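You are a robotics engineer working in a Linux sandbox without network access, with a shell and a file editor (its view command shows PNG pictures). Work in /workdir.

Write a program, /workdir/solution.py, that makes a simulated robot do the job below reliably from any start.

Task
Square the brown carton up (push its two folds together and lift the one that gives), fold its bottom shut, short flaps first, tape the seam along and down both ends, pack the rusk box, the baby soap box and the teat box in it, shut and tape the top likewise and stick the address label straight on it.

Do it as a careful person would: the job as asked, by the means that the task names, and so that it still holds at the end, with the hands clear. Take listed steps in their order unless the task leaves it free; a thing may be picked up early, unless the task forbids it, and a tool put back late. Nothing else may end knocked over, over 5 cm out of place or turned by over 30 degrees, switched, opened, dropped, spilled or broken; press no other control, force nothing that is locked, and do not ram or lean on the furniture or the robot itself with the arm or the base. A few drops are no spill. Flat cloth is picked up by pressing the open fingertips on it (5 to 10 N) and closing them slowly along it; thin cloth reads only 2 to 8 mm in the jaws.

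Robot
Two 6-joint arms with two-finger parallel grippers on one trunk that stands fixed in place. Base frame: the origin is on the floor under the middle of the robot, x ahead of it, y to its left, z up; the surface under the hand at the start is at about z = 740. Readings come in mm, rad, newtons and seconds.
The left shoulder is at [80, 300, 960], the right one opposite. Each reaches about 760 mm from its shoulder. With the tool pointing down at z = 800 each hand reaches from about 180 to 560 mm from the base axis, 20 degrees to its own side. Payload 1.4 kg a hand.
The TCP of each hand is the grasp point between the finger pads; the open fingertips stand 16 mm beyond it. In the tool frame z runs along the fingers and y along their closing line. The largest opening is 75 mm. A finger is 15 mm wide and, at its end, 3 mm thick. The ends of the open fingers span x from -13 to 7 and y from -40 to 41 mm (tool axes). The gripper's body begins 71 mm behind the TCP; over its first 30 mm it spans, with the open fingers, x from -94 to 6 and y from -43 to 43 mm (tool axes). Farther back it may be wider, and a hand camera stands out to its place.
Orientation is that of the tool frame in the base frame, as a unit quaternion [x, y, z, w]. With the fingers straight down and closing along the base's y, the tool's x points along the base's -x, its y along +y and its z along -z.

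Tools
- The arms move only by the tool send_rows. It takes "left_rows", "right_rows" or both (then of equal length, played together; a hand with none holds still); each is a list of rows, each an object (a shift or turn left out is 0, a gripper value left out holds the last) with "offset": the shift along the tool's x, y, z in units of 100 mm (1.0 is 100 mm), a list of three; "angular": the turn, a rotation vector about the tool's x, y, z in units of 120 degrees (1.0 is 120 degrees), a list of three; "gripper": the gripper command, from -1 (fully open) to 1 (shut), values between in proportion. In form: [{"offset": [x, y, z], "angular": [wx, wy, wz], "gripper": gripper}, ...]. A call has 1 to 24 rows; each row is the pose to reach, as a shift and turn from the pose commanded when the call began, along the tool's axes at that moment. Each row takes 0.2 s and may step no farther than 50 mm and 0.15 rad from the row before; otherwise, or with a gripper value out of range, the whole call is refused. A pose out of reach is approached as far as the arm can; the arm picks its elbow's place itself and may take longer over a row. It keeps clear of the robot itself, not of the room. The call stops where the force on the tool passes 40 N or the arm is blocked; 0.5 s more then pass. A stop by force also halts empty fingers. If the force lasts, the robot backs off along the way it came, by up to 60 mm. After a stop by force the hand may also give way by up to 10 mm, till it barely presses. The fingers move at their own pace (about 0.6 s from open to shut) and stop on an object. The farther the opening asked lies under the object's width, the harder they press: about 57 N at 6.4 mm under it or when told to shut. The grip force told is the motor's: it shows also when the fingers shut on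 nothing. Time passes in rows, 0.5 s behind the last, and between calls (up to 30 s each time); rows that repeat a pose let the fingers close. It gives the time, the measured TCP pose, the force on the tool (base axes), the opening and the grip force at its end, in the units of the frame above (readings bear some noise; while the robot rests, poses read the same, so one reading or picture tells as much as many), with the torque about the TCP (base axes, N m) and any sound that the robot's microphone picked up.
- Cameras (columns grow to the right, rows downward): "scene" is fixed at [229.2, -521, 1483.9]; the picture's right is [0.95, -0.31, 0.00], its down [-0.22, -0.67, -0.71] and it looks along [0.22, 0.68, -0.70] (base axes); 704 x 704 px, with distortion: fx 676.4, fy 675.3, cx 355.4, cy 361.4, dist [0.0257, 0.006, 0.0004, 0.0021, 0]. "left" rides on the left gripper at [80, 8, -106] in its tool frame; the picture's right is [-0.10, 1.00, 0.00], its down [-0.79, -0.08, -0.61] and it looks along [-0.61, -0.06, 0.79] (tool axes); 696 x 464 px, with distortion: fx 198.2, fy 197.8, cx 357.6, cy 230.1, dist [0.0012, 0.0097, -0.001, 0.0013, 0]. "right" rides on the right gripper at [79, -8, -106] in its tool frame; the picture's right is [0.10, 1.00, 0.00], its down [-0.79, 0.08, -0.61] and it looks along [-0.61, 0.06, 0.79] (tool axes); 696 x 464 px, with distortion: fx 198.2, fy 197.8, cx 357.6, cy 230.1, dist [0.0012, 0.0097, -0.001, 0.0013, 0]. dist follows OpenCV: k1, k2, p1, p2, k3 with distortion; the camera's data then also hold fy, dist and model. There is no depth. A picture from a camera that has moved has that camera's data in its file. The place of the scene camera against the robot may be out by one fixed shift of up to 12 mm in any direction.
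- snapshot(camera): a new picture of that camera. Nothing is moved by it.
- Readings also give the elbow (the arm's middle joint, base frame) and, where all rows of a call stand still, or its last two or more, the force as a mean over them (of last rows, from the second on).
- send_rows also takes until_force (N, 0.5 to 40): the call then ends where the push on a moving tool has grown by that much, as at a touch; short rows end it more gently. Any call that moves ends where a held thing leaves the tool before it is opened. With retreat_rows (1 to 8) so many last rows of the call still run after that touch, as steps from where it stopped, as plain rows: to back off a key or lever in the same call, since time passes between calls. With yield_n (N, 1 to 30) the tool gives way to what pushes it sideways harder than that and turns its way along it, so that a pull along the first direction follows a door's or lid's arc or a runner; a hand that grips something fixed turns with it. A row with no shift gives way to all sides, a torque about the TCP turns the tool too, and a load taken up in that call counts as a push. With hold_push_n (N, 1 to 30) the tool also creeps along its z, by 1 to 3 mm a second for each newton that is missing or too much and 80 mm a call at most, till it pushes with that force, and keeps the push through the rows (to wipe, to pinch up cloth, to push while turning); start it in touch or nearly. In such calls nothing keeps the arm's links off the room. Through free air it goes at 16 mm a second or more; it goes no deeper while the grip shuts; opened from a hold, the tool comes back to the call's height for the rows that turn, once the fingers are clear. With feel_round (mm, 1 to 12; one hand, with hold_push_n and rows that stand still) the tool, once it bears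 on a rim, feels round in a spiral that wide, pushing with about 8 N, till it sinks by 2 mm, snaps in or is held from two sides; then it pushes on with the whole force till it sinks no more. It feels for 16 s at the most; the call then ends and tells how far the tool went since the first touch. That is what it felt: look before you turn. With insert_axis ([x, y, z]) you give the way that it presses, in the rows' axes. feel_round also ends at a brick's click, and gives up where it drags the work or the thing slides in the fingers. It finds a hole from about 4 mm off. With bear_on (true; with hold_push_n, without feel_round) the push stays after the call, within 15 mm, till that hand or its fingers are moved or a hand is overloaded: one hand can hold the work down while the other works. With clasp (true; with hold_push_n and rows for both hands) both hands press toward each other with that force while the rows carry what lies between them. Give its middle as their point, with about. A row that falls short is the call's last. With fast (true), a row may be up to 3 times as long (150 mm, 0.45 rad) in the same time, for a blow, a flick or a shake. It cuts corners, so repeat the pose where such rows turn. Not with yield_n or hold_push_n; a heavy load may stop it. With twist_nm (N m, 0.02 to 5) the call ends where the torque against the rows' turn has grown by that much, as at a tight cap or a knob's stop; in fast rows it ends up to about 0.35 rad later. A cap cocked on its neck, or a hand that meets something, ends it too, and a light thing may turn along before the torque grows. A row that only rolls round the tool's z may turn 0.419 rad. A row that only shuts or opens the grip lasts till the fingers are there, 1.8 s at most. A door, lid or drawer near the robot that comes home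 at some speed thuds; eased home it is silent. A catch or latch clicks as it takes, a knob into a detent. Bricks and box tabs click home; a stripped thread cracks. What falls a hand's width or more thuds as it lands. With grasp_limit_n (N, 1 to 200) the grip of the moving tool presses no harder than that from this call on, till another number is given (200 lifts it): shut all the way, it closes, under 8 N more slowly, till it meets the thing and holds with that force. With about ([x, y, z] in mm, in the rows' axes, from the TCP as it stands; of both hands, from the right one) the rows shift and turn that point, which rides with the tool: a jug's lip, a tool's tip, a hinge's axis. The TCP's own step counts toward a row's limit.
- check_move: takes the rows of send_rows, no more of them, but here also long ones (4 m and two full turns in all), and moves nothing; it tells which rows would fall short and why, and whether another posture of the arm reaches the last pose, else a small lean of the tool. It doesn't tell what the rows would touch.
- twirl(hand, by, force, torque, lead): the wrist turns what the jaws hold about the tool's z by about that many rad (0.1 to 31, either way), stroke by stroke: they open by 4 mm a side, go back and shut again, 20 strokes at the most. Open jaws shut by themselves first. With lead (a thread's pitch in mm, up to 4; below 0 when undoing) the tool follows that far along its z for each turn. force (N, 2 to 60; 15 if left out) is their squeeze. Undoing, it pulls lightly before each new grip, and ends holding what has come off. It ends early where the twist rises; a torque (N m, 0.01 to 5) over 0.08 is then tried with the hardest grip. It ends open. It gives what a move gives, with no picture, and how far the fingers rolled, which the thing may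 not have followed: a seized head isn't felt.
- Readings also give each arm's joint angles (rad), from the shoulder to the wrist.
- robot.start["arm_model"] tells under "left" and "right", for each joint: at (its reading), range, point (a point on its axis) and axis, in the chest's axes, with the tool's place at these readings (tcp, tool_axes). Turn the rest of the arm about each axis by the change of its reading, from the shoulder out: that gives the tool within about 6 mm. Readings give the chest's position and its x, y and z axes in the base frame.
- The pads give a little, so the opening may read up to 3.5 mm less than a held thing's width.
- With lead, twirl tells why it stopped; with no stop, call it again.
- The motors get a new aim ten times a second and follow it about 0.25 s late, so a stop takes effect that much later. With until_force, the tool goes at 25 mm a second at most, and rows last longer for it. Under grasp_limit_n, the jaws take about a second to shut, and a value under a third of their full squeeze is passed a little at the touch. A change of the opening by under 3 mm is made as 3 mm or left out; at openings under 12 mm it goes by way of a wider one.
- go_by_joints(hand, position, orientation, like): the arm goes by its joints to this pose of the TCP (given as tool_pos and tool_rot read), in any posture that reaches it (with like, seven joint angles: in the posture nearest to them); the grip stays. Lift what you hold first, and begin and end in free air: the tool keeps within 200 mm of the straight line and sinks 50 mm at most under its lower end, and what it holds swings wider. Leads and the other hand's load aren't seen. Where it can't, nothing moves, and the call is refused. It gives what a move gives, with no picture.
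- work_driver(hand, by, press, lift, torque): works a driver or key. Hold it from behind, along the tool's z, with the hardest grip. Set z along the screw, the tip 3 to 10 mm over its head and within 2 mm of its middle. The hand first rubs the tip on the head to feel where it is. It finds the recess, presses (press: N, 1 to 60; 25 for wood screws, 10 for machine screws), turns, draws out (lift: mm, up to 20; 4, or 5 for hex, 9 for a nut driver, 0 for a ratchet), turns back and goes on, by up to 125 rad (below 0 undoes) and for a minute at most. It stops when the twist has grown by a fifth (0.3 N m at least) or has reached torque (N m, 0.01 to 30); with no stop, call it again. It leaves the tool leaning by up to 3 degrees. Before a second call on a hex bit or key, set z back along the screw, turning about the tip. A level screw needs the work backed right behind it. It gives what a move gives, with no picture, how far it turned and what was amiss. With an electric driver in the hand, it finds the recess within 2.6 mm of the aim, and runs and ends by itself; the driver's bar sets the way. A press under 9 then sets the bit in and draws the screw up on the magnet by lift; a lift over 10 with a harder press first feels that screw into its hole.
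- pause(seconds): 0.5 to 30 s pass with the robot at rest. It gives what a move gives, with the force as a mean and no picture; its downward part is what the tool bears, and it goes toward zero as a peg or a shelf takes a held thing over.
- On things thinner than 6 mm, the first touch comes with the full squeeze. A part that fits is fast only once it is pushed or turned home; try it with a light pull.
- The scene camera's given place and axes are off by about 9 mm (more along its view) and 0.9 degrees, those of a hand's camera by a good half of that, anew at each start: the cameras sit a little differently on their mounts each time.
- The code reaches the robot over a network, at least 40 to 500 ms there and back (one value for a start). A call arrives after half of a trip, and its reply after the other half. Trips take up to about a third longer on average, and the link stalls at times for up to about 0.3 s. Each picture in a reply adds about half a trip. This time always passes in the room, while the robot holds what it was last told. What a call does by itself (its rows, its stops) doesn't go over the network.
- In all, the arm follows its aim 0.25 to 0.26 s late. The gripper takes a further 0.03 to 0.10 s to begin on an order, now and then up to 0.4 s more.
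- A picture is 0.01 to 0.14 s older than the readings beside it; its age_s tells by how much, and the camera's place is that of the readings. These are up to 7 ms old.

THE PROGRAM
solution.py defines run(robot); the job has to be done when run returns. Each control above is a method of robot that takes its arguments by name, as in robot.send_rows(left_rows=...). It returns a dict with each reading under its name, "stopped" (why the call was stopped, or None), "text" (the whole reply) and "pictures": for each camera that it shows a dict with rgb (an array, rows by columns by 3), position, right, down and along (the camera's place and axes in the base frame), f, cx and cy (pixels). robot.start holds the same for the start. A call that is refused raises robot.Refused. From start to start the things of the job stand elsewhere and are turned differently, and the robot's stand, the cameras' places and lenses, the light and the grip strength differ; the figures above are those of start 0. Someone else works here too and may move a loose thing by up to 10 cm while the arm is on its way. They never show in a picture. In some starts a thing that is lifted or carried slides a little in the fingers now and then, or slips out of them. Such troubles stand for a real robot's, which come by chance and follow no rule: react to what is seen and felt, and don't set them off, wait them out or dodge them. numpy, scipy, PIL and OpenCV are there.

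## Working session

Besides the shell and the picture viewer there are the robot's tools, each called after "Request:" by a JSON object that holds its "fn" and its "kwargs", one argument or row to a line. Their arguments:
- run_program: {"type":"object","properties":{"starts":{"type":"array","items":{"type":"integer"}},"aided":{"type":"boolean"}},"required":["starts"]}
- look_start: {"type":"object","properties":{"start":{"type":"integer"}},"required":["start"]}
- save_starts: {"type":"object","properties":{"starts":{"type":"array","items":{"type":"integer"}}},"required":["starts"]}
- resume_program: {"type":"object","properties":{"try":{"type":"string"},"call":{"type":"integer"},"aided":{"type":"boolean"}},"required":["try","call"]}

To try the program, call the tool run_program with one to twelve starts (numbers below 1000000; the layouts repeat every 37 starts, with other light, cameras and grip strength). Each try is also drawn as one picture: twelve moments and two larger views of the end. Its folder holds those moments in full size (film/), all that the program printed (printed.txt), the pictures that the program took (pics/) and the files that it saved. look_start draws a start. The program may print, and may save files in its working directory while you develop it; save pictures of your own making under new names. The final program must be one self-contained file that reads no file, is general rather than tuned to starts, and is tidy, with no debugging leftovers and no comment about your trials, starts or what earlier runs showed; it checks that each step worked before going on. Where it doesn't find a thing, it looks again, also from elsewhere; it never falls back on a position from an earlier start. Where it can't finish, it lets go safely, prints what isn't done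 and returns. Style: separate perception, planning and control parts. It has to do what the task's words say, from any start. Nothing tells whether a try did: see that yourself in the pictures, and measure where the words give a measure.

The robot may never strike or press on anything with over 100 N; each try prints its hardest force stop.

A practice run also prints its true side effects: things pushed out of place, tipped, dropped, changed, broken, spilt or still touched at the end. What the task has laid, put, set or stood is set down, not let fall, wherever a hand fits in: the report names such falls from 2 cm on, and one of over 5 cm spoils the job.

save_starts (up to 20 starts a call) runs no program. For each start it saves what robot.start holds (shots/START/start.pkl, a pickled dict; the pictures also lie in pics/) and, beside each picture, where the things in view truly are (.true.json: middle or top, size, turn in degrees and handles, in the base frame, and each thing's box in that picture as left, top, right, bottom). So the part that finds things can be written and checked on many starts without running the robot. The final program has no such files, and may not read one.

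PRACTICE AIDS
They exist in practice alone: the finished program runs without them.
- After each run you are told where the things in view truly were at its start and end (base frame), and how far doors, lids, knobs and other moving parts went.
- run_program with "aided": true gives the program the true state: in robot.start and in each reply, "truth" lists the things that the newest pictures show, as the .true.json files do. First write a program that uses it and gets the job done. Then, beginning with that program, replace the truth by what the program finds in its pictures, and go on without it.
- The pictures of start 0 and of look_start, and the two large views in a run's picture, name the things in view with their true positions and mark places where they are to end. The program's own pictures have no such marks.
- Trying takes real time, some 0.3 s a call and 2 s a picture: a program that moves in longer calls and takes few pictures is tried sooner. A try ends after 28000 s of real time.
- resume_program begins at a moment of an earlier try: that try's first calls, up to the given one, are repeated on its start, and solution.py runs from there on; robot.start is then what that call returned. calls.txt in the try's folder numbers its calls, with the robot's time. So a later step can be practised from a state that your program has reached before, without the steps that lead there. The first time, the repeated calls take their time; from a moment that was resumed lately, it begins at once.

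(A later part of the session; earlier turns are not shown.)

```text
truly, parts that move: brown carton front bottom flap turns from 90 (shut) to 0 (open) degrees: 0 at the start, -0.9 to 90.3 on the way, 90 at the end; brown carton left bottom flap turns from 90 (shut) to 0 (open) degrees: 0 at the start, -9.2 to 159.6 on the way, 89.7 at the end; brown carton back bottom flap turns from 90 (shut) to 0 (open) degrees: 0 at the start, -1.4 to 90.3 on the way, 90 at the end; brown carton left wall turns from 90 (shut) to 0 (open) degrees: 2 at the start, 2 to 135 on the way, 89.2 at the end; brown carton right bottom flap turns from 90 (shut) to 0 (open) degrees: -0 at the start, -0.1 to 90.4 on the way, 89.7 at the end; brown carton back wall turns from 90 (shut) to 0 (open) degrees: 178 at the start, 45 to 178 on the way, 90.8 at the end; brown carton right wall turns from 90 (shut) to 0 (open) degrees: 2 at the start, 2 to 135 on the way, 89.2 at the end; brown carton left top flap turns from 90 (shut) to 0 (open) degrees: 0 at the start, -1.5 to 94.1 on the way, 89.9 at the end
Trying to pack the rusk box: stopped in row 7 (left hand): the force on the tool passed its limit at 43 N (the readings are from after the stop); the commanded pose is now the measured one
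Trying to pack the baby soap box: stopped in row 9 (left hand): the held thing left the tool; the commanded pose is now the measured one
Trying to put the tape gun back: stopped in row 4 (right hand): the held thing left the tool; the commanded pose is now the measured one

start 31: the program ran to its end; ended at 1033 s after 524 calls; force stops 0; side effects: none; picture: runs/100_start31/film.png
truly, at the start (base frame, mm): brown carton middle [486.0, -45.0, 742.0], turned -90.0 degrees; rusk box middle [380.0, 176.0, 760.0], turned -93.0 degrees; brown carton inside top [441.0, -45.0, 818.0], turned -90.0 degrees; baby soap box middle [495.0, 173.0, 756.0], turned -86.0 degrees; teat box middle [456.0, 312.0, 760.0], turned 61.0 degrees; address label middle [620.0, 190.0, 815.0], turned -90.0 degrees; brown carton front bottom flap middle [397.0, -45.0, 742.0], turned to 0.0 degrees (shut 90.0, open 0.0); brown carton left bottom flap middle [401.0, -10.0, 748.0], turned to 0.0 degrees (shut 90.0, open 0.0); brown carton back bottom flap middle [397.0, -195.0, 751.0], turned to 0.0 degrees (shut 90.0, open 0.0); brown carton left wall middle [486.0, -10.0, 748.0], turned to 2.0 degrees (shut 90.0, open 0.0); brown carton back wall middle [486.0, -195.0, 751.0], turned to 178.0 degrees (shut 90.0, open 0.0); brown carton left top flap middle [571.0, -10.0, 748.0], turned to 0.0 degrees (shut 90.0, open 0.0); brown carton front top flap middle [575.0, -45.0, 742.0], turned to 0.0 degrees (shut 90.0, open 0.0); brown carton back top flap middle [575.0, -195.0, 751.0], turned to 0.0 degrees (shut 90.0, open 0.0); electric cooktop middle [-10.0, 785.0, 882.0], turned 0.0 degrees
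truly, at the end (base frame, mm): brown carton middle [416.0, -129.0, 792.0], turned 133.0 degrees; address label middle [453.0, -100.0, 845.0], turned -137.0 degrees; blue tape gun middle [548.0, -478.0, 769.0], turned 2.0 degrees; brown carton front top flap middle [444.0, -103.0, 843.0], turned to 90.3 degrees (shut 90.0, open 0.0); brown carton left top flap middle [521.0, -130.0, 839.0], turned to 89.9 degrees (shut 90.0, open 0.0); brown carton left wall middle [547.0, -158.0, 792.0], turned to 88.8 degrees (shut 90.0, open 0.0); brown carton front bottom flap middle [444.0, -103.0, 742.0], turned to 90.0 degrees (shut 90.0, open 0.0); brown carton back top flap middle [499.0, -48.0, 843.0], turned to 90.2 degrees (shut 90.0, open 0.0); brown carton right wall middle [396.0, 7.0, 792.0], turned to 88.8 degrees (shut 90.0, open 0.0); brown carton right top flap middle [422.0, -21.0, 839.0], turned to 90.0 degrees (shut 90.0, open 0.0); label feeder middle [646.0, 190.0, 777.0], turned -90.0 degrees; brown carton back wall middle [527.0, -23.0, 792.0], turned to 91.2 degrees (shut 90.0, open 0.0)
truly, parts that move: brown carton front bottom flap turns from 90 (shut) to 0 (open) degrees: 0 at the start, -0.9 to 90.3 on the way, 90 at the end; brown carton left bottom flap turns from 90 (shut) to 0 (open) degrees: 0 at the start, -8.8 to 157.5 on the way, 89.7 at the end; brown carton back bottom flap turns from 90 (shut) to 0 (open) degrees: 0 at the start, -1.8 to 90.3 on the way, 90 at the end; brown carton left wall turns from 90 (shut) to 0 (open) degrees: 2 at the start, 2 to 135 on the way, 88.8 at the end; brown carton back wall turns from 90 (shut) to 0 (open) degrees: 178 at the start, 45 to 178 on the way, 91.2 at the end; brown carton left top flap turns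 from 90 (shut) to 0 (open) degrees: 0 at the start, -1.4 to 94.3 on the way, 89.9 at the end; brown carton front top flap turns from 90 (shut) to 0 (open) degrees: 0 at the start, -3.2 to 90.3 on the way, 90.3 at the end; brown carton back top flap turns from 90 (shut) to 0 (open) degrees: 0 at the start, -2.9 to 90.3 on the way, 90.2 at the end
Trying to fetch the tape gun: stopped in row 4 (right hand): the held thing left the tool; the commanded pose is now the measured one

start 32: the program ran to its end; ended at 976 s after 543 calls; force stops 0; side effects: none; picture: runs/100_start32/film.png
truly, at the start (base frame, mm): brown carton middle [486.0, -45.0, 742.0], turned -90.0 degrees; rusk box middle [396.0, 170.0, 760.0], turned -90.0 degrees; brown carton inside top [441.0, -45.0, 818.0], turned -90.0 degrees; baby soap box middle [497.0, 170.0, 756.0], turned -88.0 degrees; teat box middle [448.0, 301.0, 760.0], turned -85.0 degrees; address label middle [620.0, 190.0, 815.0], turned -90.0 degrees; brown carton front bottom flap middle [397.0, -45.0, 742.0], turned to 0.0 degrees (shut 90.0, open 0.0); brown carton left bottom flap middle [401.0, -10.0, 748.0], turned to 0.0 degrees (shut 90.0, open 0.0); brown carton back bottom flap middle [397.0, -195.0, 751.0], turned to 0.0 degrees (shut 90.0, open 0.0); brown carton right bottom flap middle [401.0, -230.0, 744.0], turned to -0.0 degrees (shut 90.0, open 0.0); brown carton left wall middle [486.0, -10.0, 748.0], turned to 2.0 degrees (shut 90.0, open 0.0); brown carton back wall middle [486.0, -195.0, 751.0], turned to 178.0 degrees (shut 90.0, open 0.0); brown carton right wall middle [486.0, -230.0, 744.0], turned to 2.0 degrees (shut 90.0, open 0.0); brown carton left top flap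 middle [571.0, -10.0, 748.0], turned to 0.0 degrees (shut 90.0, open 0.0); brown carton front top flap middle [575.0, -45.0, 742.0], turned to 0.0 degrees (shut 90.0, open 0.0); brown carton back top flap middle [575.0, -195.0, 751.0], turned to 0.0 degrees (shut 90.0, open 0.0)
truly, at the end (base frame, mm): brown carton middle [411.0, -126.0, 792.0], turned 131.0 degrees; address label middle [446.0, -95.0, 845.0], turned -139.0 degrees; blue tape gun middle [543.0, -477.0, 769.0], turned 10.0 degrees; brown carton left top flap middle [516.0, -130.0, 839.0], turned to 89.9 degrees (shut 90.0, open 0.0); brown carton front top flap middle [440.0, -101.0, 843.0], turned to 90.3 degrees (shut 90.0, open 0.0); brown carton left wall middle [542.0, -159.0, 792.0], turned to 89.1 degrees (shut 90.0, open 0.0); brown carton back top flap middle [497.0, -48.0, 843.0], turned to 90.2 degrees (shut 90.0, open 0.0); brown carton right wall middle [395.0, 10.0, 792.0], turned to 89.1 degrees (shut 90.0, open 0.0); brown carton right top flap middle [420.0, -19.0, 839.0], turned to 90.0 degrees (shut 90.0, open 0.0); label feeder middle [646.0, 190.0, 777.0], turned -90.0 degrees; brown carton back wall middle [526.0, -23.0, 792.0], turned to 90.9 degrees (shut 90.0, open 0.0)
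truly, parts that move: brown carton front bottom flap turns from 90 (shut) to 0 (open) degrees: 0 at the start, -0.6 to 90.3 on the way, 90 at the end; brown carton left bottom flap turns from 90 (shut) to 0 (open) degrees: 0 at the start, -8.8 to 160.2 on the way, 89.7 at the end; brown carton back bottom flap turns from 90 (shut) to 0 (open) degrees: 0 at the start, -1.4 to 90.3 on the way, 90 at the end; brown carton right bottom flap turns from 90 (shut) to 0 (open) degrees: -0 at the start, -1.3 to 94 on the way, 89.7 at the end; brown carton left wall turns from 90 (shut) to 0 (open) degrees: 2 at the start, 2 to 135 on the way, 89.1 at the end; brown carton back wall turns from 90 (shut) to 0 (open) degrees: 178 at the start, 45 to 178 on the way, 90.9 at the end; brown carton right wall turns from 90 (shut) to 0 (open) degrees: 2 at the start, 2 to 135 on the way, 89.1 at the end; brown carton left top flap turns from 90 (shut) to 0 (open) degrees: 0 at the start, -1.3 to 91.9 on the way, 89.9 at the end
Trying to pack the baby soap box: there is no room for the fingers round the baby soap box

start 34: the program ran to its end; ended at 401 s after 207 calls; force stops 0; side effects: none; picture: runs/100_start34/film.png
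truly, at the start (base frame, mm): brown carton middle [486.0, 5.0, 742.0], turned -90.0 degrees; rusk box middle [376.0, 226.0, 760.0], turned -96.0 degrees; brown carton inside top [441.0, 5.0, 818.0], turned -90.0 degrees; baby soap box middle [491.0, 220.0, 756.0], turned -90.0 degrees; teat box middle [441.0, 380.0, 760.0], turned -68.0 degrees; address label middle [620.0, 240.0, 815.0], turned -90.0 degrees; brown carton front bottom flap middle [397.0, 5.0, 742.0], turned to 0.0 degrees (shut 90.0, open 0.0); brown carton left bottom flap middle [401.0, 40.0, 748.0], turned to 0.0 degrees (shut 90.0, open 0.0); brown carton back bottom flap middle [397.0, -145.0, 751.0], turned to 0.0 degrees (shut 90.0, open 0.0); brown carton right bottom flap middle [401.0, -180.0, 744.0], turned to -0.0 degrees (shut 90.0, open 0.0); brown carton left wall middle [486.0, 40.0, 748.0], turned to 2.0 degrees (shut 90.0, open 0.0); brown carton back wall middle [486.0, -145.0, 751.0], turned to 178.0 degrees (shut 90.0, open 0.0); brown carton right wall middle [486.0, -180.0, 744.0], turned to 2.0 degrees (shut 90.0, open 0.0); label feeder middle [646.0, 240.0, 777.0], turned -90.0 degrees; brown carton left top flap middle [571.0, 40.0, 748.0], turned to 0.0 degrees (shut 90.0, open 0.0); brown carton front top flap middle [575.0, 5.0, 742.0], turned to 0.0 degrees (shut 90.0, open 0.0)
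truly, at the end (base frame, mm): brown carton middle [494.0, -90.0, 742.0], turned -83.0 degrees; rusk box middle [362.0, 314.0, 760.0], turned -95.0 degrees; brown carton inside top [450.0, -95.0, 818.0], turned -83.0 degrees; baby soap box middle [491.0, 220.0, 756.0], turned -90.0 degrees; teat box middle [441.0, 380.0, 760.0], turned -68.0 degrees; address label middle [620.0, 240.0, 815.0], turned -90.0 degrees; brown carton right bottom flap middle [431.0, -284.0, 744.0], turned to -0.0 degrees (shut 90.0, open 0.0); blue tape gun middle [511.0, -411.0, 769.0], turned 2.0 degrees; brown carton back bottom flap middle [423.0, -249.0, 751.0], turned to 0.0 degrees (shut 90.0, open 0.0); brown carton right wall middle [516.0, -274.0, 744.0], turned to 2.0 degrees (shut 90.0, open 0.0); brown carton back wall middle [512.0, -239.0, 751.0], turned to 178.0 degrees (shut 90.0, open 0.0); brown carton right top flap middle [600.0, -264.0, 744.0], turned to 0.0 degrees (shut 90.0, open 0.0); brown carton back top flap middle [600.0, -229.0, 751.0], turned to 0.0 degrees (shut 90.0, open 0.0); brown carton front bottom flap middle [406.0, -101.0, 742.0], turned to 0.0 degrees (shut 90.0, open 0.0); brown carton left bottom flap middle [406.0, -65.0, 748.0], turned to 0.0 degrees (shut 90.0, open 0.0); label feeder middle [646.0, 240.0, 777.0], turned -90.0 degrees
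truly, parts that move: brown carton front bottom flap turns from 90 (shut) to 0 (open) degrees: 0 at the start, 0 to 0 on the way, 0 at the end; brown carton left bottom flap turns from 90 (shut) to 0 (open) degrees: 0 at the start, 0 to 0 on the way, 0 at the end; brown carton back bottom flap turns from 90 (shut) to 0 (open) degrees: 0 at the start, 0 to 0 on the way, 0 at the end; brown carton right bottom flap turns from 90 (shut) to 0 (open) degrees: -0 at the start, -0 to -0 on the way, -0 at the end; brown carton left wall turns from 90 (shut) to 0 (open) degrees: 2 at the start, 2 to 2 on the way, 2 at the end; brown carton back wall turns from 90 (shut) to 0 (open) degrees: 178 at the start, 178 to 178 on the way, 178 at the end; brown carton right wall turns from 90 (shut) to 0 (open) degrees: 2 at the start, 2 to 2 on the way, 2 at the end; brown carton left top flap turns from 90 (shut) to 0 (open) degrees: 0 at the start, 0 to 0 on the way, 0 at the end
Trying to square the carton up: the carton does not open
Trying to square the carton up: the carton does not open
Trying to square the carton up: the carton does not open
Trying to square the carton up: the carton does not open

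start 35: the program ran to its end; ended at 969 s after 516 calls; force stops 0; side effects: none; picture: runs/100_start35/film.png
truly, at the start (base frame, mm): brown carton middle [386.0, 5.0, 742.0], turned -90.0 degrees; rusk box middle [287.0, 225.0, 760.0], turned -79.0 degrees; brown carton inside top [341.0, 5.0, 818.0], turned -90.0 degrees; baby soap box middle [391.0, 220.0, 756.0], turned -90.0 degrees; teat box middle [354.0, 395.0, 760.0], turned 25.0 degrees; address label middle [520.0, 240.0, 815.0], turned -90.0 degrees; brown carton front bottom flap middle [297.0, 5.0, 742.0], turned to 0.0 degrees (shut 90.0, open 0.0); brown carton left bottom flap middle [301.0, 40.0, 748.0], turned to 0.0 degrees (shut 90.0, open 0.0); brown carton back bottom flap middle [297.0, -145.0, 751.0], turned to 0.0 degrees (shut 90.0, open 0.0); brown carton left wall middle [386.0, 40.0, 748.0], turned to 2.0 degrees (shut 90.0, open 0.0); brown carton back wall middle [386.0, -145.0, 751.0], turned to 178.0 degrees (shut 90.0, open 0.0); brown carton right bottom flap middle [301.0, -180.0, 744.0], turned to -0.0 degrees (shut 90.0, open 0.0); brown carton right wall middle [386.0, -180.0, 744.0], turned to 2.0 degrees (shut 90.0, open 0.0); brown carton left top flap middle [471.0, 40.0, 748.0], turned to 0.0 degrees (shut 90.0, open 0.0); brown carton front top flap middle [475.0, 5.0, 742.0], turned to 0.0 degrees (shut 90.0, open 0.0); brown carton back top flap middle [475.0, -145.0, 751.0], turned to 0.0 degrees (shut 90.0, open 0.0)
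truly, at the end (base frame, mm): brown carton middle [415.0, -131.0, 792.0], turned 132.0 degrees; address label middle [453.0, -102.0, 845.0], turned -137.0 degrees; blue tape gun middle [398.0, -435.0, 769.0], turned -1.0 degrees; brown carton front top flap middle [444.0, -105.0, 843.0], turned to 90.3 degrees (shut 90.0, open 0.0); brown carton left top flap middle [520.0, -133.0, 839.0], turned to 89.9 degrees (shut 90.0, open 0.0); label feeder middle [546.0, 240.0, 777.0], turned -90.0 degrees; brown carton left wall middle [546.0, -161.0, 792.0], turned to 88.4 degrees (shut 90.0, open 0.0); brown carton front bottom flap middle [444.0, -105.0, 742.0], turned to 90.0 degrees (shut 90.0, open 0.0); brown carton back top flap middle [499.0, -51.0, 843.0], turned to 90.3 degrees (shut 90.0, open 0.0); brown carton right top flap middle [423.0, -23.0, 839.0], turned to 90.0 degrees (shut 90.0, open 0.0); brown carton right wall middle [397.0, 5.0, 792.0], turned to 88.4 degrees (shut 90.0, open 0.0); brown carton back wall middle [527.0, -25.0, 792.0], turned to 91.6 degrees (shut 90.0, open 0.0)
truly, parts that move: brown carton front bottom flap turns from 90 (shut) to 0 (open) degrees: 0 at the start, 0 to 90.3 on the way, 90 at the end; brown carton left bottom flap turns from 90 (shut) to 0 (open) degrees: 0 at the start, -8.8 to 159.7 on the way, 89.7 at the end; brown carton back bottom flap turns from 90 (shut) to 0 (open) degrees: 0 at the start, -1.4 to 90.3 on the way, 90 at the end; brown carton left wall turns from 90 (shut) to 0 (open) degrees: 2 at the start, 2 to 135 on the way, 88.4 at the end; brown carton back wall turns from 90 (shut) to 0 (open) degrees: 178 at the start, 45 to 178 on the way, 91.6 at the end; brown carton right bottom flap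 turns from 90 (shut) to 0 (open) degrees: -0 at the start, -0 to 90 on the way, 89.7 at the end; brown carton right wall turns from 90 (shut) to 0 (open) degrees: 2 at the start, 2 to 135 on the way, 88.4 at the end; brown carton left top flap turns from 90 (shut) to 0 (open) degrees: 0 at the start, -0.9 to 90.5 on the way, 89.9 at the end

start 36: the program ran to its end; ended at 1103 s after 522 calls; force stops 0; side effects: none; picture: runs/100_start36/film.png
truly, at the start (base frame, mm): brown carton middle [436.0, -45.0, 742.0], turned -90.0 degrees; rusk box middle [336.0, 177.0, 760.0], turned -81.0 degrees; brown carton inside top [391.0, -45.0, 818.0], turned -90.0 degrees; baby soap box middle [437.0, 176.0, 756.0], turned -89.0 degrees; teat box middle [393.0, 327.0, 760.0], turned 46.0 degrees; address label middle [570.0, 190.0, 815.0], turned -90.0 degrees; brown carton left bottom flap middle [351.0, -10.0, 748.0], turned to 0.0 degrees (shut 90.0, open 0.0); brown carton front bottom flap middle [347.0, -45.0, 742.0], turned to 0.0 degrees (shut 90.0, open 0.0); brown carton back bottom flap middle [347.0, -195.0, 751.0], turned to 0.0 degrees (shut 90.0, open 0.0); brown carton left wall middle [436.0, -10.0, 748.0], turned to 2.0 degrees (shut 90.0, open 0.0); brown carton right bottom flap middle [351.0, -230.0, 744.0], turned to -0.0 degrees (shut 90.0, open 0.0); brown carton back wall middle [436.0, -195.0, 751.0], turned to 178.0 degrees (shut 90.0, open 0.0); brown carton right wall middle [436.0, -230.0, 744.0], turned to 2.0 degrees (shut 90.0, open 0.0); brown carton left top flap middle [521.0, -10.0, 748.0], turned to 0.0 degrees (shut 90.0, open 0.0); brown carton front top flap middle [525.0, -45.0, 742.0], turned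 to 0.0 degrees (shut 90.0, open 0.0); brown carton back top flap middle [525.0, -195.0, 751.0], turned to 0.0 degrees (shut 90.0, open 0.0)
truly, at the end (base frame, mm): brown carton middle [429.0, -133.0, 792.0], turned 134.0 degrees; address label middle [465.0, -98.0, 845.0], turned -136.0 degrees; blue tape gun middle [500.0, -462.0, 769.0], turned 1.0 degrees; brown carton front top flap middle [456.0, -106.0, 843.0], turned to 90.3 degrees (shut 90.0, open 0.0); brown carton left top flap middle [532.0, -132.0, 839.0], turned to 90.0 degrees (shut 90.0, open 0.0); brown carton left wall middle [559.0, -158.0, 792.0], turned to 87.5 degrees (shut 90.0, open 0.0); brown carton front bottom flap middle [456.0, -106.0, 742.0], turned to 90.0 degrees (shut 90.0, open 0.0); label feeder middle [595.0, 190.0, 777.0], turned -90.0 degrees; brown carton back top flap middle [508.0, -48.0, 843.0], turned to 90.2 degrees (shut 90.0, open 0.0); brown carton right top flap middle [432.0, -23.0, 839.0], turned to 90.0 degrees (shut 90.0, open 0.0); brown carton right wall middle [405.0, 4.0, 792.0], turned to 87.5 degrees (shut 90.0, open 0.0); brown carton back wall middle [535.0, -22.0, 792.0], turned to 92.5 degrees (shut 90.0, open 0.0); cooktop dial middle [20.0, 609.0, 887.0], turned to 210.0 degrees (shut 210.0, open 0.0)
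truly, parts that move: brown carton left bottom flap turns from 90 (shut) to 0 (open) degrees: 0 at the start, -9.4 to 160.1 on the way, 89.7 at the end; brown carton front bottom flap turns from 90 (shut) to 0 (open) degrees: 0 at the start, -1.3 to 90.3 on the way, 90 at the end; brown carton back bottom flap turns from 90 (shut) to 0 (open) degrees: 0 at the start, -1.4 to 90.3 on the way, 90 at the end; brown carton left wall turns from 90 (shut) to 0 (open) degrees: 2 at the start, 2 to 135 on the way, 87.5 at the end; brown carton right bottom flap turns from 90 (shut) to 0 (open) degrees: -0 at the start, -0 to 92 on the way, 89.7 at the end; brown carton back wall turns from 90 (shut) to 0 (open) degrees: 178 at the start, 45 to 178 on the way, 92.5 at the end; brown carton right wall turns from 90 (shut) to 0 (open) degrees: 2 at the start, 2 to 135 on the way, 87.5 at the end; brown carton left top flap turns from 90 (shut) to 0 (open) degrees: 0 at the start, -0.7 to 93.6 on the way, 90 at the end
```

```bash
cd /workdir; ls; ls runs | tail -15; wc -l src/*; cat runs/100_start34/log.txt | cut -c1-260 | head -120
```

```text
dev
m.png
m1.png
m2.png
pics
runs
shots
solution.py
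src
start0
trial.py
096_start33
097_start14
098_start14
099_start14
100_start1
100_start14
100_start17
100_start24
100_start27
100_start29
100_start31
100_start32
100_start34
100_start35
100_start36
   149 src/a_geometry.py
   157 src/b_arm.py
   231 src/c_room.py
   189 src/d_control.py
   471 src/e_vision.py
   265 src/f_poses.py
   168 src/f_zlayout.py
   607 src/g_job.py
    26 src/h_run.py
  2263 total
@14 survey r rusk [61,59,9,14,0] [2,-3,0]-2 
@14 survey r baby [46,0,0,0,0] [4,-4,0]-2 
@14 survey r teat [43,0,0,0,0] [8,-3,0]-1 
@14 survey r labe [62,16,17,11,15] [-4,-7,0]-1 
@14 survey r gun [0,0,28,59,0] [-3,11,0]2 
@14 survey r cart [14,37,40,0,0] [-9,2,0]~5 
place pack [360,-42] 185 [25,72]
place turn [435,-45] 138 [38,118,28,36,17,48,30]
place stan [435,-45] 138 [118,18,66,61,76]
place clos [465,-72] 133 [70,127,13,32,30,71]
place gun_ [400,-440] 85 [27,85,47]
place home [503,-395] 182 [50,62]
== find the things: call 40 t 102
== make room: call 40 t 102
@43 square_up r cart [42,42,24,17,41,11,21,21] [-3,-1,0]~1 [88,0,0,0,0]
table 740.1288914483105
[120] 0 L[-1,0,1]F[-1,-1] Re[-2,-17,81]F[1,-1] w2 t0 [4,3,2] -88.0
table 740.8430570888355
[131] 2 L[-1,2,0]F[-7,-9] Re[-7,40,21]F[2,-2] w2 t0 [4,3,3] -88.0
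[136] 2 L[-1,2,2]F[-7,-9] Re[-6,40,20]F[1,-1] w2 t0 [4,3,5] -88.0
[143] 2 L[-1,2,-2]F[-7,-9] Re[-8,40,19]F[1,0] w2 t0 [4,3,1] -88.0
[151] 2 L[-1,2,4]F[-7,-9] Re[-9,41,20]F[1,-1] w2 t0 [5,7,7] -89.0
[157] 2 L[-1,2,0]F[-7,-9] Re[-10,41,20]F[1,0] w2 t0 [5,7,3] -89.0
[162] 2 L[-1,2,-4]F[-7,-9] Re[-7,41,21]F[2,-1] w2 t0 [5,7,-1] -89.0
TROUBLE @73 the carton does not open square_up:1833 open_folds:1757
@81 square_up r cart [40,42,23,10,3,18,40,24,13] [-3,1,0]~1 [88,0,0,0,0]
@83 square_up r cart [38,36,22,15,17,20,20,12,11] [-1,0,0]~1 [88,0,0,0,0]
@85 square_up r cart [41,42,25,10,20,26,10,41,4,15] [-3,0,0]~1 [88,0,0,0,0]
table 739.7863532471632
[195] 0 L[0,0,2]F[0,-2] Re[0,-8,81]F[0,0] w2 t0 [3,1,2] -88.0
table 747.9102178472319
[207] 2 L[-1,2,-7]F[-7,-10] Re[-8,42,21]F[2,-2] w2 t0 [3,1,-4] -88.0
[214] 2 L[-1,2,-5]F[-7,-10] Re[-10,42,20]F[0,1] w2 t0 [3,1,-2] -88.0
[219] 2 L[-1,2,-9]F[-7,-10] Re[-9,42,20]F[1,-1] w2 t0 [3,1,-6] -88.0
[227] 2 L[-1,2,-3]F[-7,-10] Re[-12,43,18]F[-1,2] w2 t0 [3,1,0] -88.0
[232] 2 L[-1,2,-7]F[-7,-10] Re[-11,43,21]F[1,-1] w2 t0 [3,1,-4] -88.0
[238] 2 L[-1,2,-11]F[-7,-10] Re[-11,43,21]F[1,0] w2 t0 [3,1,-8] -88.0
TROUBLE @114 the carton does not open square_up:1833 open_folds:1757
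@122 square_up r cart [42,42,22,8,17,6,11,27,13,20] [-3,2,0]~1 [88,0,0,0,0]
@124 square_up r cart [40,40,22,9,5,12,14,17,17,26] [-4,1,0]~1 [88,0,0,0,0]
table 740.3962979359866
[264] 0 L[-1,0,2]F[0,-1] Re[3,-7,80]F[0,-1] w2 t0 [4,1,2] -86.0
table 757.1836859883355
[278] 2 L[-2,0,-16]F[-6,-8] Re[-11,45,21]F[0,0] w2 t0 [4,1,-13] -86.0
[286] 2 L[-2,0,-14]F[-6,-8] Re[-10,45,20]F[0,1] w2 t0 [4,1,-11] -86.0
[292] 2 L[-2,0,-18]F[-6,-8] Re[-10,46,22]F[0,0] w2 t0 [4,1,-15] -86.0
[300] 2 L[-2,0,-12]F[-6,-8] Re[-12,45,20]F[0,1] w2 t0 [4,1,-9] -86.0
[305] 2 L[-2,0,-16]F[-6,-8] Re[-15,47,22]F[0,1] w2 t0 [4,1,-13] -86.0
[311] 2 L[-2,0,-20]F[-6,-8] Re[-13,44,21]F[1,0] w2 t0 [4,1,-17] -86.0
TROUBLE @157 the carton does not open square_up:1833 open_folds:1757
@165 square_up r cart [46,48,21,7,7,4,8,21,18,12] [-4,4,0]~1 [88,0,0,0,0]
@167 square_up r cart [47,45,4,22,4,15,19,12,16,19] [-4,0,0]~1 [88,0,0,0,0]
table 740.5918581792547
[338] 0 L[-1,0,2]F[0,-1] Re[2,-5,80]F[-1,0] w2 t0 [4,1,1] -84.0
table 768.324098210968
[354] 2 L[-3,2,-27]F[-6,-9] Re[-13,46,21]F[0,1] w2 t0 [4,1,-24] -84.0
[362] 2 L[-3,2,-25]F[-6,-9] Re[-13,47,20]F[0,2] w2 t0 [4,1,-22] -84.0
[368] 2 L[-3,2,-29]F[-6,-9] Re[-12,47,21]F[0,1] w2 t0 [4,1,-26] -84.0
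[376] 2 L[-3,2,-23]F[-6,-9] Re[-17,48,21]F[-1,3] w2 t0 [4,1,-20] -84.0
[382] 2 L[-3,2,-27]F[-6,-9] Re[-15,47,23]F[0,0] w2 t0 [4,1,-24] -84.0
[389] 2 L[-3,2,-31]F[-6,-9] Re[-15,47,22]F[0,1] w2 t0 [4,1,-28] -84.0
TROUBLE @202 the carton does not open square_up:1833 open_folds:1757
FAIL gave up square the carton up
```

```bash
cd /workdir; grep -n "^def \|^class " src/g_job.py; sed -n 1,150p src/g_job.py
```

```text
3:class Job:
# ---------------------------------------------------- the steps of the job

class Job:
    def __init__(self, robot):
        self.room = Room()
        self.arms = Arms(robot, self.room)
        self.eyes = Eyes(self.arms)
        self.layout, self.is_retry = None, False

    def approach(self, hand, name, standoff, jaws, spread=LOOSE):
        """Takes a hand near a thing and looks again from there, since the thing may have been moved meanwhile."""
        for _ in range(3):
            before = self.eyes.pose_of(name)
            self.arms.travel(hand, standoff(), jaws)
            if near(before, self.eyes.find(name, hand, spread, here=True), 15, 0.15):
                self.arms.travel(hand, standoff(), jaws)
                return
        raise Trouble(f"the {name} does not stay in its place")

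    def reach_for(self, hand, name, grip, back, jaws, spread=LOOSE):
        """Brings a hand along its fingers to the pose grip() at a thing; where the thing is gone by then, it begins anew."""
        last = np.eye(4)
        for _ in range(3):
            self.approach(hand, name, lambda: eased(hand, backed(grip(), back)), jaws, spread)
            standoff, T = self.arms.aim[hand], grip()
            self.arms.line(hand, T, step=12)
            if near(last, T, 8, 0.08) or self.eyes.is_in_place(name, hand, spread):
                return T
            self.arms.line(hand, standoff, step=12)
            last = T
        raise Trouble(f"the {name} does not stay in its place")

    def shut_on(self, hand, what, width, tolerance, force=200):
        self.arms.grip(hand, 0, grasp_limit_n=force)
        if not DRY and abs(self.arms.opening[hand] - width) > tolerance:
            raise Trouble(f"the jaws did not get the {what}")

    def take_gun(self, grip):
        """Grips the tape gun; close to the robot's stand the hand leans away from it, and the gun rights itself in the jaws."""
        def leaning_grip():
            poses = [self.eyes.pose_of("gun") @ pose(grip[:3, 3], rot(X, roll) @ grip[:3, :3]) for roll in range(0, 22, 3)]
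            return max(poses, key=lambda T: min(self.layout.room_by_stand(T), 17))

        T = self.reach_for(RIGHT, "gun", leaning_grip, 82, GUN_JAWS)
        self.shut_on(RIGHT, "tape gun", 22, 4 + 26 * abs(T[2, 1]))
        log('gun roll', round(T[2, 1], 2), self.arms.opening[RIGHT])
        self.arms.take_up(RIGHT, "gun", grip)

    def let_go(self, hand, place):
        held = self.arms.held.pop(hand)
        self.room.place(held.name, place)
        self.arms.grip(hand, max(self.arms.opening[hand] + 8, GUN_JAWS))

    def set_down(self, hand, place):
        arms, name, T = self.arms, self.arms.held[hand].name, eased(hand, place @ self.arms.held[hand].grip)
        arms.travel(hand, eased(hand, raised(T, 55)), step=25, turn=0.12)
        arms.lower(hand, T)
        self.let_go(hand, place)
        arms.line(hand, eased(hand, backed(arms.aim[hand], 80)), step=15)
        if not near(self.eyes.find(name, hand, here=True), place, 25, 0.25):
            raise Trouble(f"the {name} does not lie where it was put")

    def back_off(self):
        """Takes the hands clear of the work and puts back what they carry, or notes where it fell."""
        arms = self.arms
        for hand in HANDS[::-1]:
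            if hand in arms.held and arms.opening[hand] < arms.held[hand].width - 6:
                lost = arms.held.pop(hand)
                self.room.lay_out(lost.name, shadow(arms.read[hand] @ inv(lost.grip)))
            with suppress(Trouble):
                arms.withdraw(hand)
        for hand in sorted(HANDS[::-1], key=arms.held.__contains__) * 2:
            with suppress(Trouble):
                if hand in arms.held and arms.held[hand].name != "label":
                    self.set_down(hand, arms.held[hand].origin)
                arms.park(hand)

    def attempt(self, what, step):
        """Does a step, beginning it anew after a trouble; tells whether it was done."""
        for count in range(4):
            self.is_retry = count > 0
            try:
                step()
                return True
            except Trouble as trouble:
                print(f"Trying to {what}: {trouble}")
                trouble_note(self, trouble)
                self.back_off()
        return False

    def raise_fold(self, F, angles, effort=1.0):
        """Leads the right fold along its arc; tells how far the fingertips lag behind, in the axes of F."""
        arms, way = self.arms, [fold_lift(F, deg) for deg in angles]
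        arms.line(RIGHT, [arms.leaning(RIGHT, T, [(effort * fold_load(F, deg), tip_of(T))]) for deg, T in zip(angles, way)], step=7)
        fold_note(self, F, angles[-1])
        return (tip_of(way[-1]) - tip_of(arms.read[RIGHT])) @ F[:3, :3] * (not DRY)

    def open_folds(self, F):
        """Pushes the folds together and lifts the right one till the layers part; tells where the carton proved to be."""
        arms = self.arms
        F = raised(F, arms.feel_down(RIGHT, fold_lift(F, 0, 14, -1)) * (not DRY) + 1)
        log('table', F[2, 3])
        for height, effort in ((-2, 1.2), (-4, 1.2), (0, 1.2), (-6, 1.3), (-2, 1.4), (2, 1.3)):
            G = raised(F, height)
            arms.settle(RIGHT, fold_lift(G, 2, 10))
            lag = self.raise_fold(G, (2,), effort)
            if lag[1] > -26:
                G = G @ pose(-Y * (lag[1] + 7))
                if self.raise_fold(G, (2, 10, 20), effort)[1] > -22 and -15 < self.raise_fold(G, (28, 36), effort)[1] < 3:
                    return G
                arms.line(RIGHT, [fold_lift(G, deg) for deg in (20, 10, 4)], step=8)
            arms.line(RIGHT, fold_lift(G, 2, 14), step=8)
        raise Trouble("the carton does not open")

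    def bar_left_fold(self, F):
        """Sets the left fingertips against the fold, first nudging the flat carton away from the feeder; tells its place."""
        arms = self.arms
        arms.travel(LEFT, eased(LEFT, fold_stop(F, 10, 50, 0)), jaws=0)
        F = raised(F, arms.feel_down(LEFT, fold_stop(F, 10, 0, 0)) * (not DRY))
        log('table', F[2, 3])
        arms.line(LEFT, [fold_stop(F, 10, 2, 0), fold_stop(F, -max(self.feeder_overlap(), 8), 2, 0)], step=6)
        F = F @ pose(Y * (F[:3, 1] @ (tip_of(arms.read[LEFT]) - tip_of(fold_stop(F, 0, 0, 0)))))
        fold_note(self, F, 0)
        stop = fold_stop(F, 3, 0)
        arms.line(LEFT, [fold_stop(F, 5, 8, 0), fold_stop(F, 4, 10), raised(stop, -2)], step=6)
        arms.line(LEFT, arms.leaning(LEFT, stop, [(F[:3, :3] @ (0, -8, -11), tip_of(stop))]), step=6)
        return raised(F, TABLE - F[2, 3])

    def feeder_overlap(self):
        """How far the flat carton has to go from the feeder for the left hand to lean between them."""
        aside = app(inv(footing(self.room.carton)), self.room.things["feeder"][0][:3, 3])[1]
        return np.clip(92 + HALF_LENGTH + FEEDER[1] / 2 - aside, 0, 27) * (aside > HALF_LENGTH)

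    def drag(self, name, goal, points, force):
        """Fingertips press on a thing, each hand's at its point, and take it over the table toward a goal."""
        arms, start, blocks, aims = self.arms, self.eyes.pose_of(name), self.room.blocks(but=(name, "table")), {}
        way = [between(start, goal, f) for f in np.linspace(0, 1, 6)]
        touches = {hand: best_touch(hand, pad_touches(hand, goal, point), [raised(start, 35), *way], blocks, 20)
                   for hand, point in points.items()}
        for hand, T in touches.items():
            arms.travel(hand, eased(hand, raised(start @ T, 35)), jaws=0)
        for hand, T in touches.items():
            higher = arms.feel_down(hand, start @ T, step=3) * (not DRY)
            log('higher', hand, round(higher, 1))
            path = [raised(G @ T, higher) for G in way]
            pull = 0.45 * unit(tip_of(path[-1]) - tip_of(path[0]))
            aims[hand] = [arms.leaning(hand, U, [(force * (pull * (U is not path[0]) - Z), tip_of(U))]) for U in path]
        arms.lines(aims, step=8, turn=0.06)
        self.room.place(name, goal)
        note(self, "slid", "slid" + name[:3])
```

```bash
cd /workdir; cat runs/100_start35/log.txt | cut -c1-200 | sed -n 7,30p; sed -n 40,60p runs/100_start34/calls.txt | cut -c1-250; ls runs/100_start34 runs/100_start34/v | head -40
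```

```text
place pack [360,-42] 185 [125,72]
place turn [435,-45] 138 [138,56,28,36,17,48,30]
place stan [435,-45] 138 [56,18,66,56,75]
place clos [465,-72] 133 [170,29,13,32,30,71]
place gun_ [400,-440] 85 [128,85,47]
place home [401,-436] 180 [50,77]
== find the things: call 39 t 104
== make room: call 39 t 104
@42 square_up r cart [35,35,19,15,19,15,18,19,15] [-3,-1,0]~1 [88,0,0,0,0]
table 738.5127810505836
[120] 0 L[0,0,2]F[-1,-2] Re[-1,-17,81]F[0,1] w2 t0 [5,3,3] -89.0
table 734.5484826048041
[133] 2 L[-1,2,6]F[-7,-10] Re[-9,38,20]F[0,0] w2 t0 [6,7,9] -90.0
[139] 2 L[-1,2,7]F[-7,-10] Re[-5,13,7]F[12,-1] w2 t0 [6,8,11] -90.0
[141] 20 L[-1,-4,7]F[-7,-10] Re[-3,5,2]F[13,2] w17 t0 [6,1,11] -89.0
[143] 36 L[-1,-4,7]F[-7,-10] Re[-2,1,0]F[12,-1] w32 t0 [6,1,11] -89.0
[146] 70.0 L[-1,-4,7]F[-7,-10] Re[-1,-2,3]F[11,-16] w68 t0 [6,0,12] -90.0
[148] 86  Re[-1,11,5]F[0,-16] w91 t1 [6,-1,12] -90.0
[154] 100  Re[0,11,4]F[-4,-10] w105 t0 [6,-1,11] -90.0
[157] 138  Re[-8,-6,8]F[6,-22] w135 t0 [3,-3,11] -89.0
[162] 90  Re[1,-3,-5]F[0,2] w91 t0 [3,-3,11] -89.0
[164] 90  Re[-1,-26,48]F[-1,3] w83 t0 [3,-3,11] -89.0
@67 square_up l cart [30,29,13,13] [-3,0,-6]~1 [7,1,0,0,-1]
== square the carton up: call 67 t 168
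40 102.5 s snapshot
41 109.4 s send_rows
42 110.8 s send_rows
43 111.0 s snapshot
44 113.3 s send_rows
45 114.1 s send_rows
46 117.1 s send_rows
47 119.6 s send_rows
48 122.2 s send_rows
49 123.2 s send_rows
50 127.5 s send_rows
51 128.7 s send_rows
52 130.9 s send_rows
53 133.3 s send_rows
54 134.1 s send_rows
55 136.3 s send_rows
56 138.6 s send_rows
57 139.6 s send_rows
58 140.4 s send_rows
59 142.6 s send_rows
60 144.9 s send_rows
runs/100_start34:
calls.txt
film
film.png
log.txt
pics
printed.txt
solution.py
st
state_40.pkl
trouble114.pkl
trouble114.png
trouble157.pkl
trouble157.png
trouble202.pkl
trouble202.png
trouble73.pkl
trouble73.png
v
who.txt

runs/100_start34/v:
12.png
122.png
122_cart140.pkl
124.png
124_cart140.pkl
12_baby.pkl
12_baby230.pkl
12_cart.pkl
12_cart230.pkl
12_gun.pkl
12_gun230.pkl
12_labe.pkl
12_labe230.pkl
12_rusk.pkl
12_rusk230.pkl
12_teat.pkl
12_teat230.pkl
14.png
```

```bash
cd /workdir; grep -n "def square_up" -A45 src/g_job.py; grep -n "def fold_lift\|def fold_stop\|def fold_load" -A10 src/f_poses.py; grep -n "def fold_note" -A16 dev/*.py | cut -c1-220
```

```text
179:    def square_up(self):
180-        """Opens the flat carton and bends it on beyond square, since it springs back."""
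181-        arms, carton = self.arms, self.room.carton
182-        if carton.skew < 80:
183-            self.eyes.tell_apart([(lying_pose(shadow(footing(carton)), deg), 90 - deg) for deg in range(2, 83, 10)])
184-        ajar = 88 - carton.skew
185-        arms.travel(LEFT, eased(LEFT, fold_stop(footing(carton), 10, 50, 0)), jaws=0)
186-        self.approach(RIGHT, "carton", lambda: fold_lift(footing(carton), ajar, 14 + self.feeder_overlap(), 80), 0)
187-        F = self.bar_left_fold(footing(carton))
188-        if ajar < 12:
189-            F, ajar = self.open_folds(F), 45
190-        else:
191-            arms.settle(RIGHT, fold_lift(F, ajar, 12))
192-        carton.pose, carton.skew = lying_pose(F, 50), 40.0
193-        self.raise_fold(F, np.linspace(ajar, 70, 5))
194-        if self.raise_fold(F, (78, 86))[2] > 9:
195-            raise Trouble("the fold slipped from the fingers")
196-        arms.line(LEFT, [fold_stop(F, 3, 8), fold_stop(F, 30, 70), eased(LEFT, fold_stop(F, 170, 170))], step=20)
197-        self.raise_fold(F, (93, 100))
198-        self.raise_fold(F, (112, 124, 138))
199-        self.raise_fold(F, (124, 112, 100, 90), 0.3)
200-        arms.line(RIGHT, fold_lift(F, 90, 25, 50), step=12)
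201-        carton.pose, carton.skew = lying_pose(F, 82), 8.0
202-        fold_note(self, F, 90)
203-        arms.park(RIGHT)
204-        self.eyes.find("carton", LEFT, LYING)
205-        if abs(carton.skew) > 22:
206-            raise Trouble("the carton does not stay square")
207-
208-    def stand_on_top(self):
209-        """Lifts the lying carton by a bottom flap and stands it on its open top."""
210-        arms, carton = self.arms, self.room.carton
211-        if self.is_retry:
212-            self.eyes.tell_apart([(carton.pose, carton.skew), (self.layout.standing, carton.skew)])
213-            if carton.pose[2, 2] > 0.5:
214-                return
215-        self.reach_for(LEFT, "carton", lambda: roof_hook(carton.squared_about("far long"), 0), 45, 50, LYING)
216-        start, end = carton.squared_about("far long"), self.layout.standing
217-        arms.line(LEFT, [roof_hook(start, deg) for deg in (TIPPED / 2, TIPPED)], jaws=16, step=10)
218-        self.shut_on(LEFT, "flap", CARD, 2.3)
219-        arms.line(LEFT, [roof_pinch(C) for C in way_onto_top(start, end)], step=12, turn=0.08)
220-        carton.pose = end @ inv(start) @ carton.pose
221-        note(self, "down")
222-        arms.grip(LEFT, 40)
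223-        arms.line(LEFT, backed(roof_pinch(end), 45), step=12)
224-        note(self, "stood")
29:def fold_stop(F, off, height, lean=28):
30-    """The left fingertips on the table, beside the fold that stays down."""
31-    return F @ put((-32, HALF_LENGTH + 6 + off, height), rot(X, -lean) @ down(), (0, 3, 16))
32-
33-
34:def fold_lift(F, deg, off=0, height=0):
35-    """The right fingertips' edge in the crease of the fold that gives."""
36-    point = (-32, -off - HALF_LENGTH - 2 * HALF_WIDTH * cosd(deg), CARD + 2 * HALF_WIDTH * sind(deg) + height)
37-    return F @ put(point, rot(X, 25) @ down(), (0, 3, 16))
38-
39-
40:def fold_load(F, deg):
41-    across = np.interp(deg, (10, 30, 50, 70, 90, 110, 135), (14, 11, 8, 7.5, 4, 0, -2))
42-    return F[:3, :3] @ (0, across, np.interp(deg, (10, 30, 50, 70, 85, 100, 135), (1, 0, -3, -8, -17, -12, -7)))
43-
44-
45-def facing(C):
46-    return heading(-C[:3, 0]) % 360
47-
48-
49-def flap_pinch(C, side, deg, slant, along, out, turn):
50-    """Jaws round a flap, the fingers in its plane and slanted toward its x."""
dev/harness.py:149:def fold_note(job, F, tag):
dev/harness.py-150-    a = job.arms; T = a.robot.now; c = T.get('brown carton', {}); w = next((abs(T[k]['now'] - o) for k, o in (('left wall', 0), ('right wall', 0), ('back wall', 180)) if k in T), 0)
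dev/harness.py-151-    log(f'[{a.robot.t:.0f}]', tag, f'L{ints(tip_of(a.read[LEFT]) - tip_of(fold_stop(F, 0, 0)))}F{ints(a.push(LEFT)[1:])}' if tag < 75 else '', f'Re{ints(tip_of(a.read[RIGHT]) - tip_of(fold_lift(F, tag)
dev/harness.py-152-def flat_true(job):
dev/harness.py-153-    T = job.arms.robot.truth; c = T.get('brown carton')
dev/harness.py-154-    F = pose((*c['centre'][:2], TABLE), rot(Z, c['yaw'] + 90)) if c else pose((T['right wall']['centre'][0], T['right wall']['centre'][1] + 185, TABLE))
dev/harness.py-155-    job.room.carton = Carton(lying_pose(F, 2), True); job.room.carton.skew = 88.0
dev/harness.py-156-if DRY:
dev/harness.py-157-    def dry_discover(eyes, view, name):
dev/harness.py-158-        r = eyes.room; T = eyes.arms.robot.truth; at = lambda t, d=0: pose((*t['centre'][:2], TABLE), rot(Z, t['yaw'] + d)); F = at(T['brown carton'], 90)
dev/harness.py-159-        r.lay_out(name, F if name == 'carton' else at(T['address label'], 90) if name == 'label' else at(T[name]) if name in GOODS else F @ pose((63, -443, 0), rot(Z, 12))); return True
dev/harness.py-160-    Eyes.discover = dry_discover
dev/harness.py-161-    Eyes.learn = lambda *a: None
dev/harness.py-162-    Eyes.is_in_place = lambda *a: True
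dev/harness.py-163-
dev/harness.py-164-def stages(job, first='find', last='put'):
dev/harness.py-165-    S = steps_of(job); N = list(S); at = lambda w: next(i for i, n in enumerate(N) if re.search(w, n))
```

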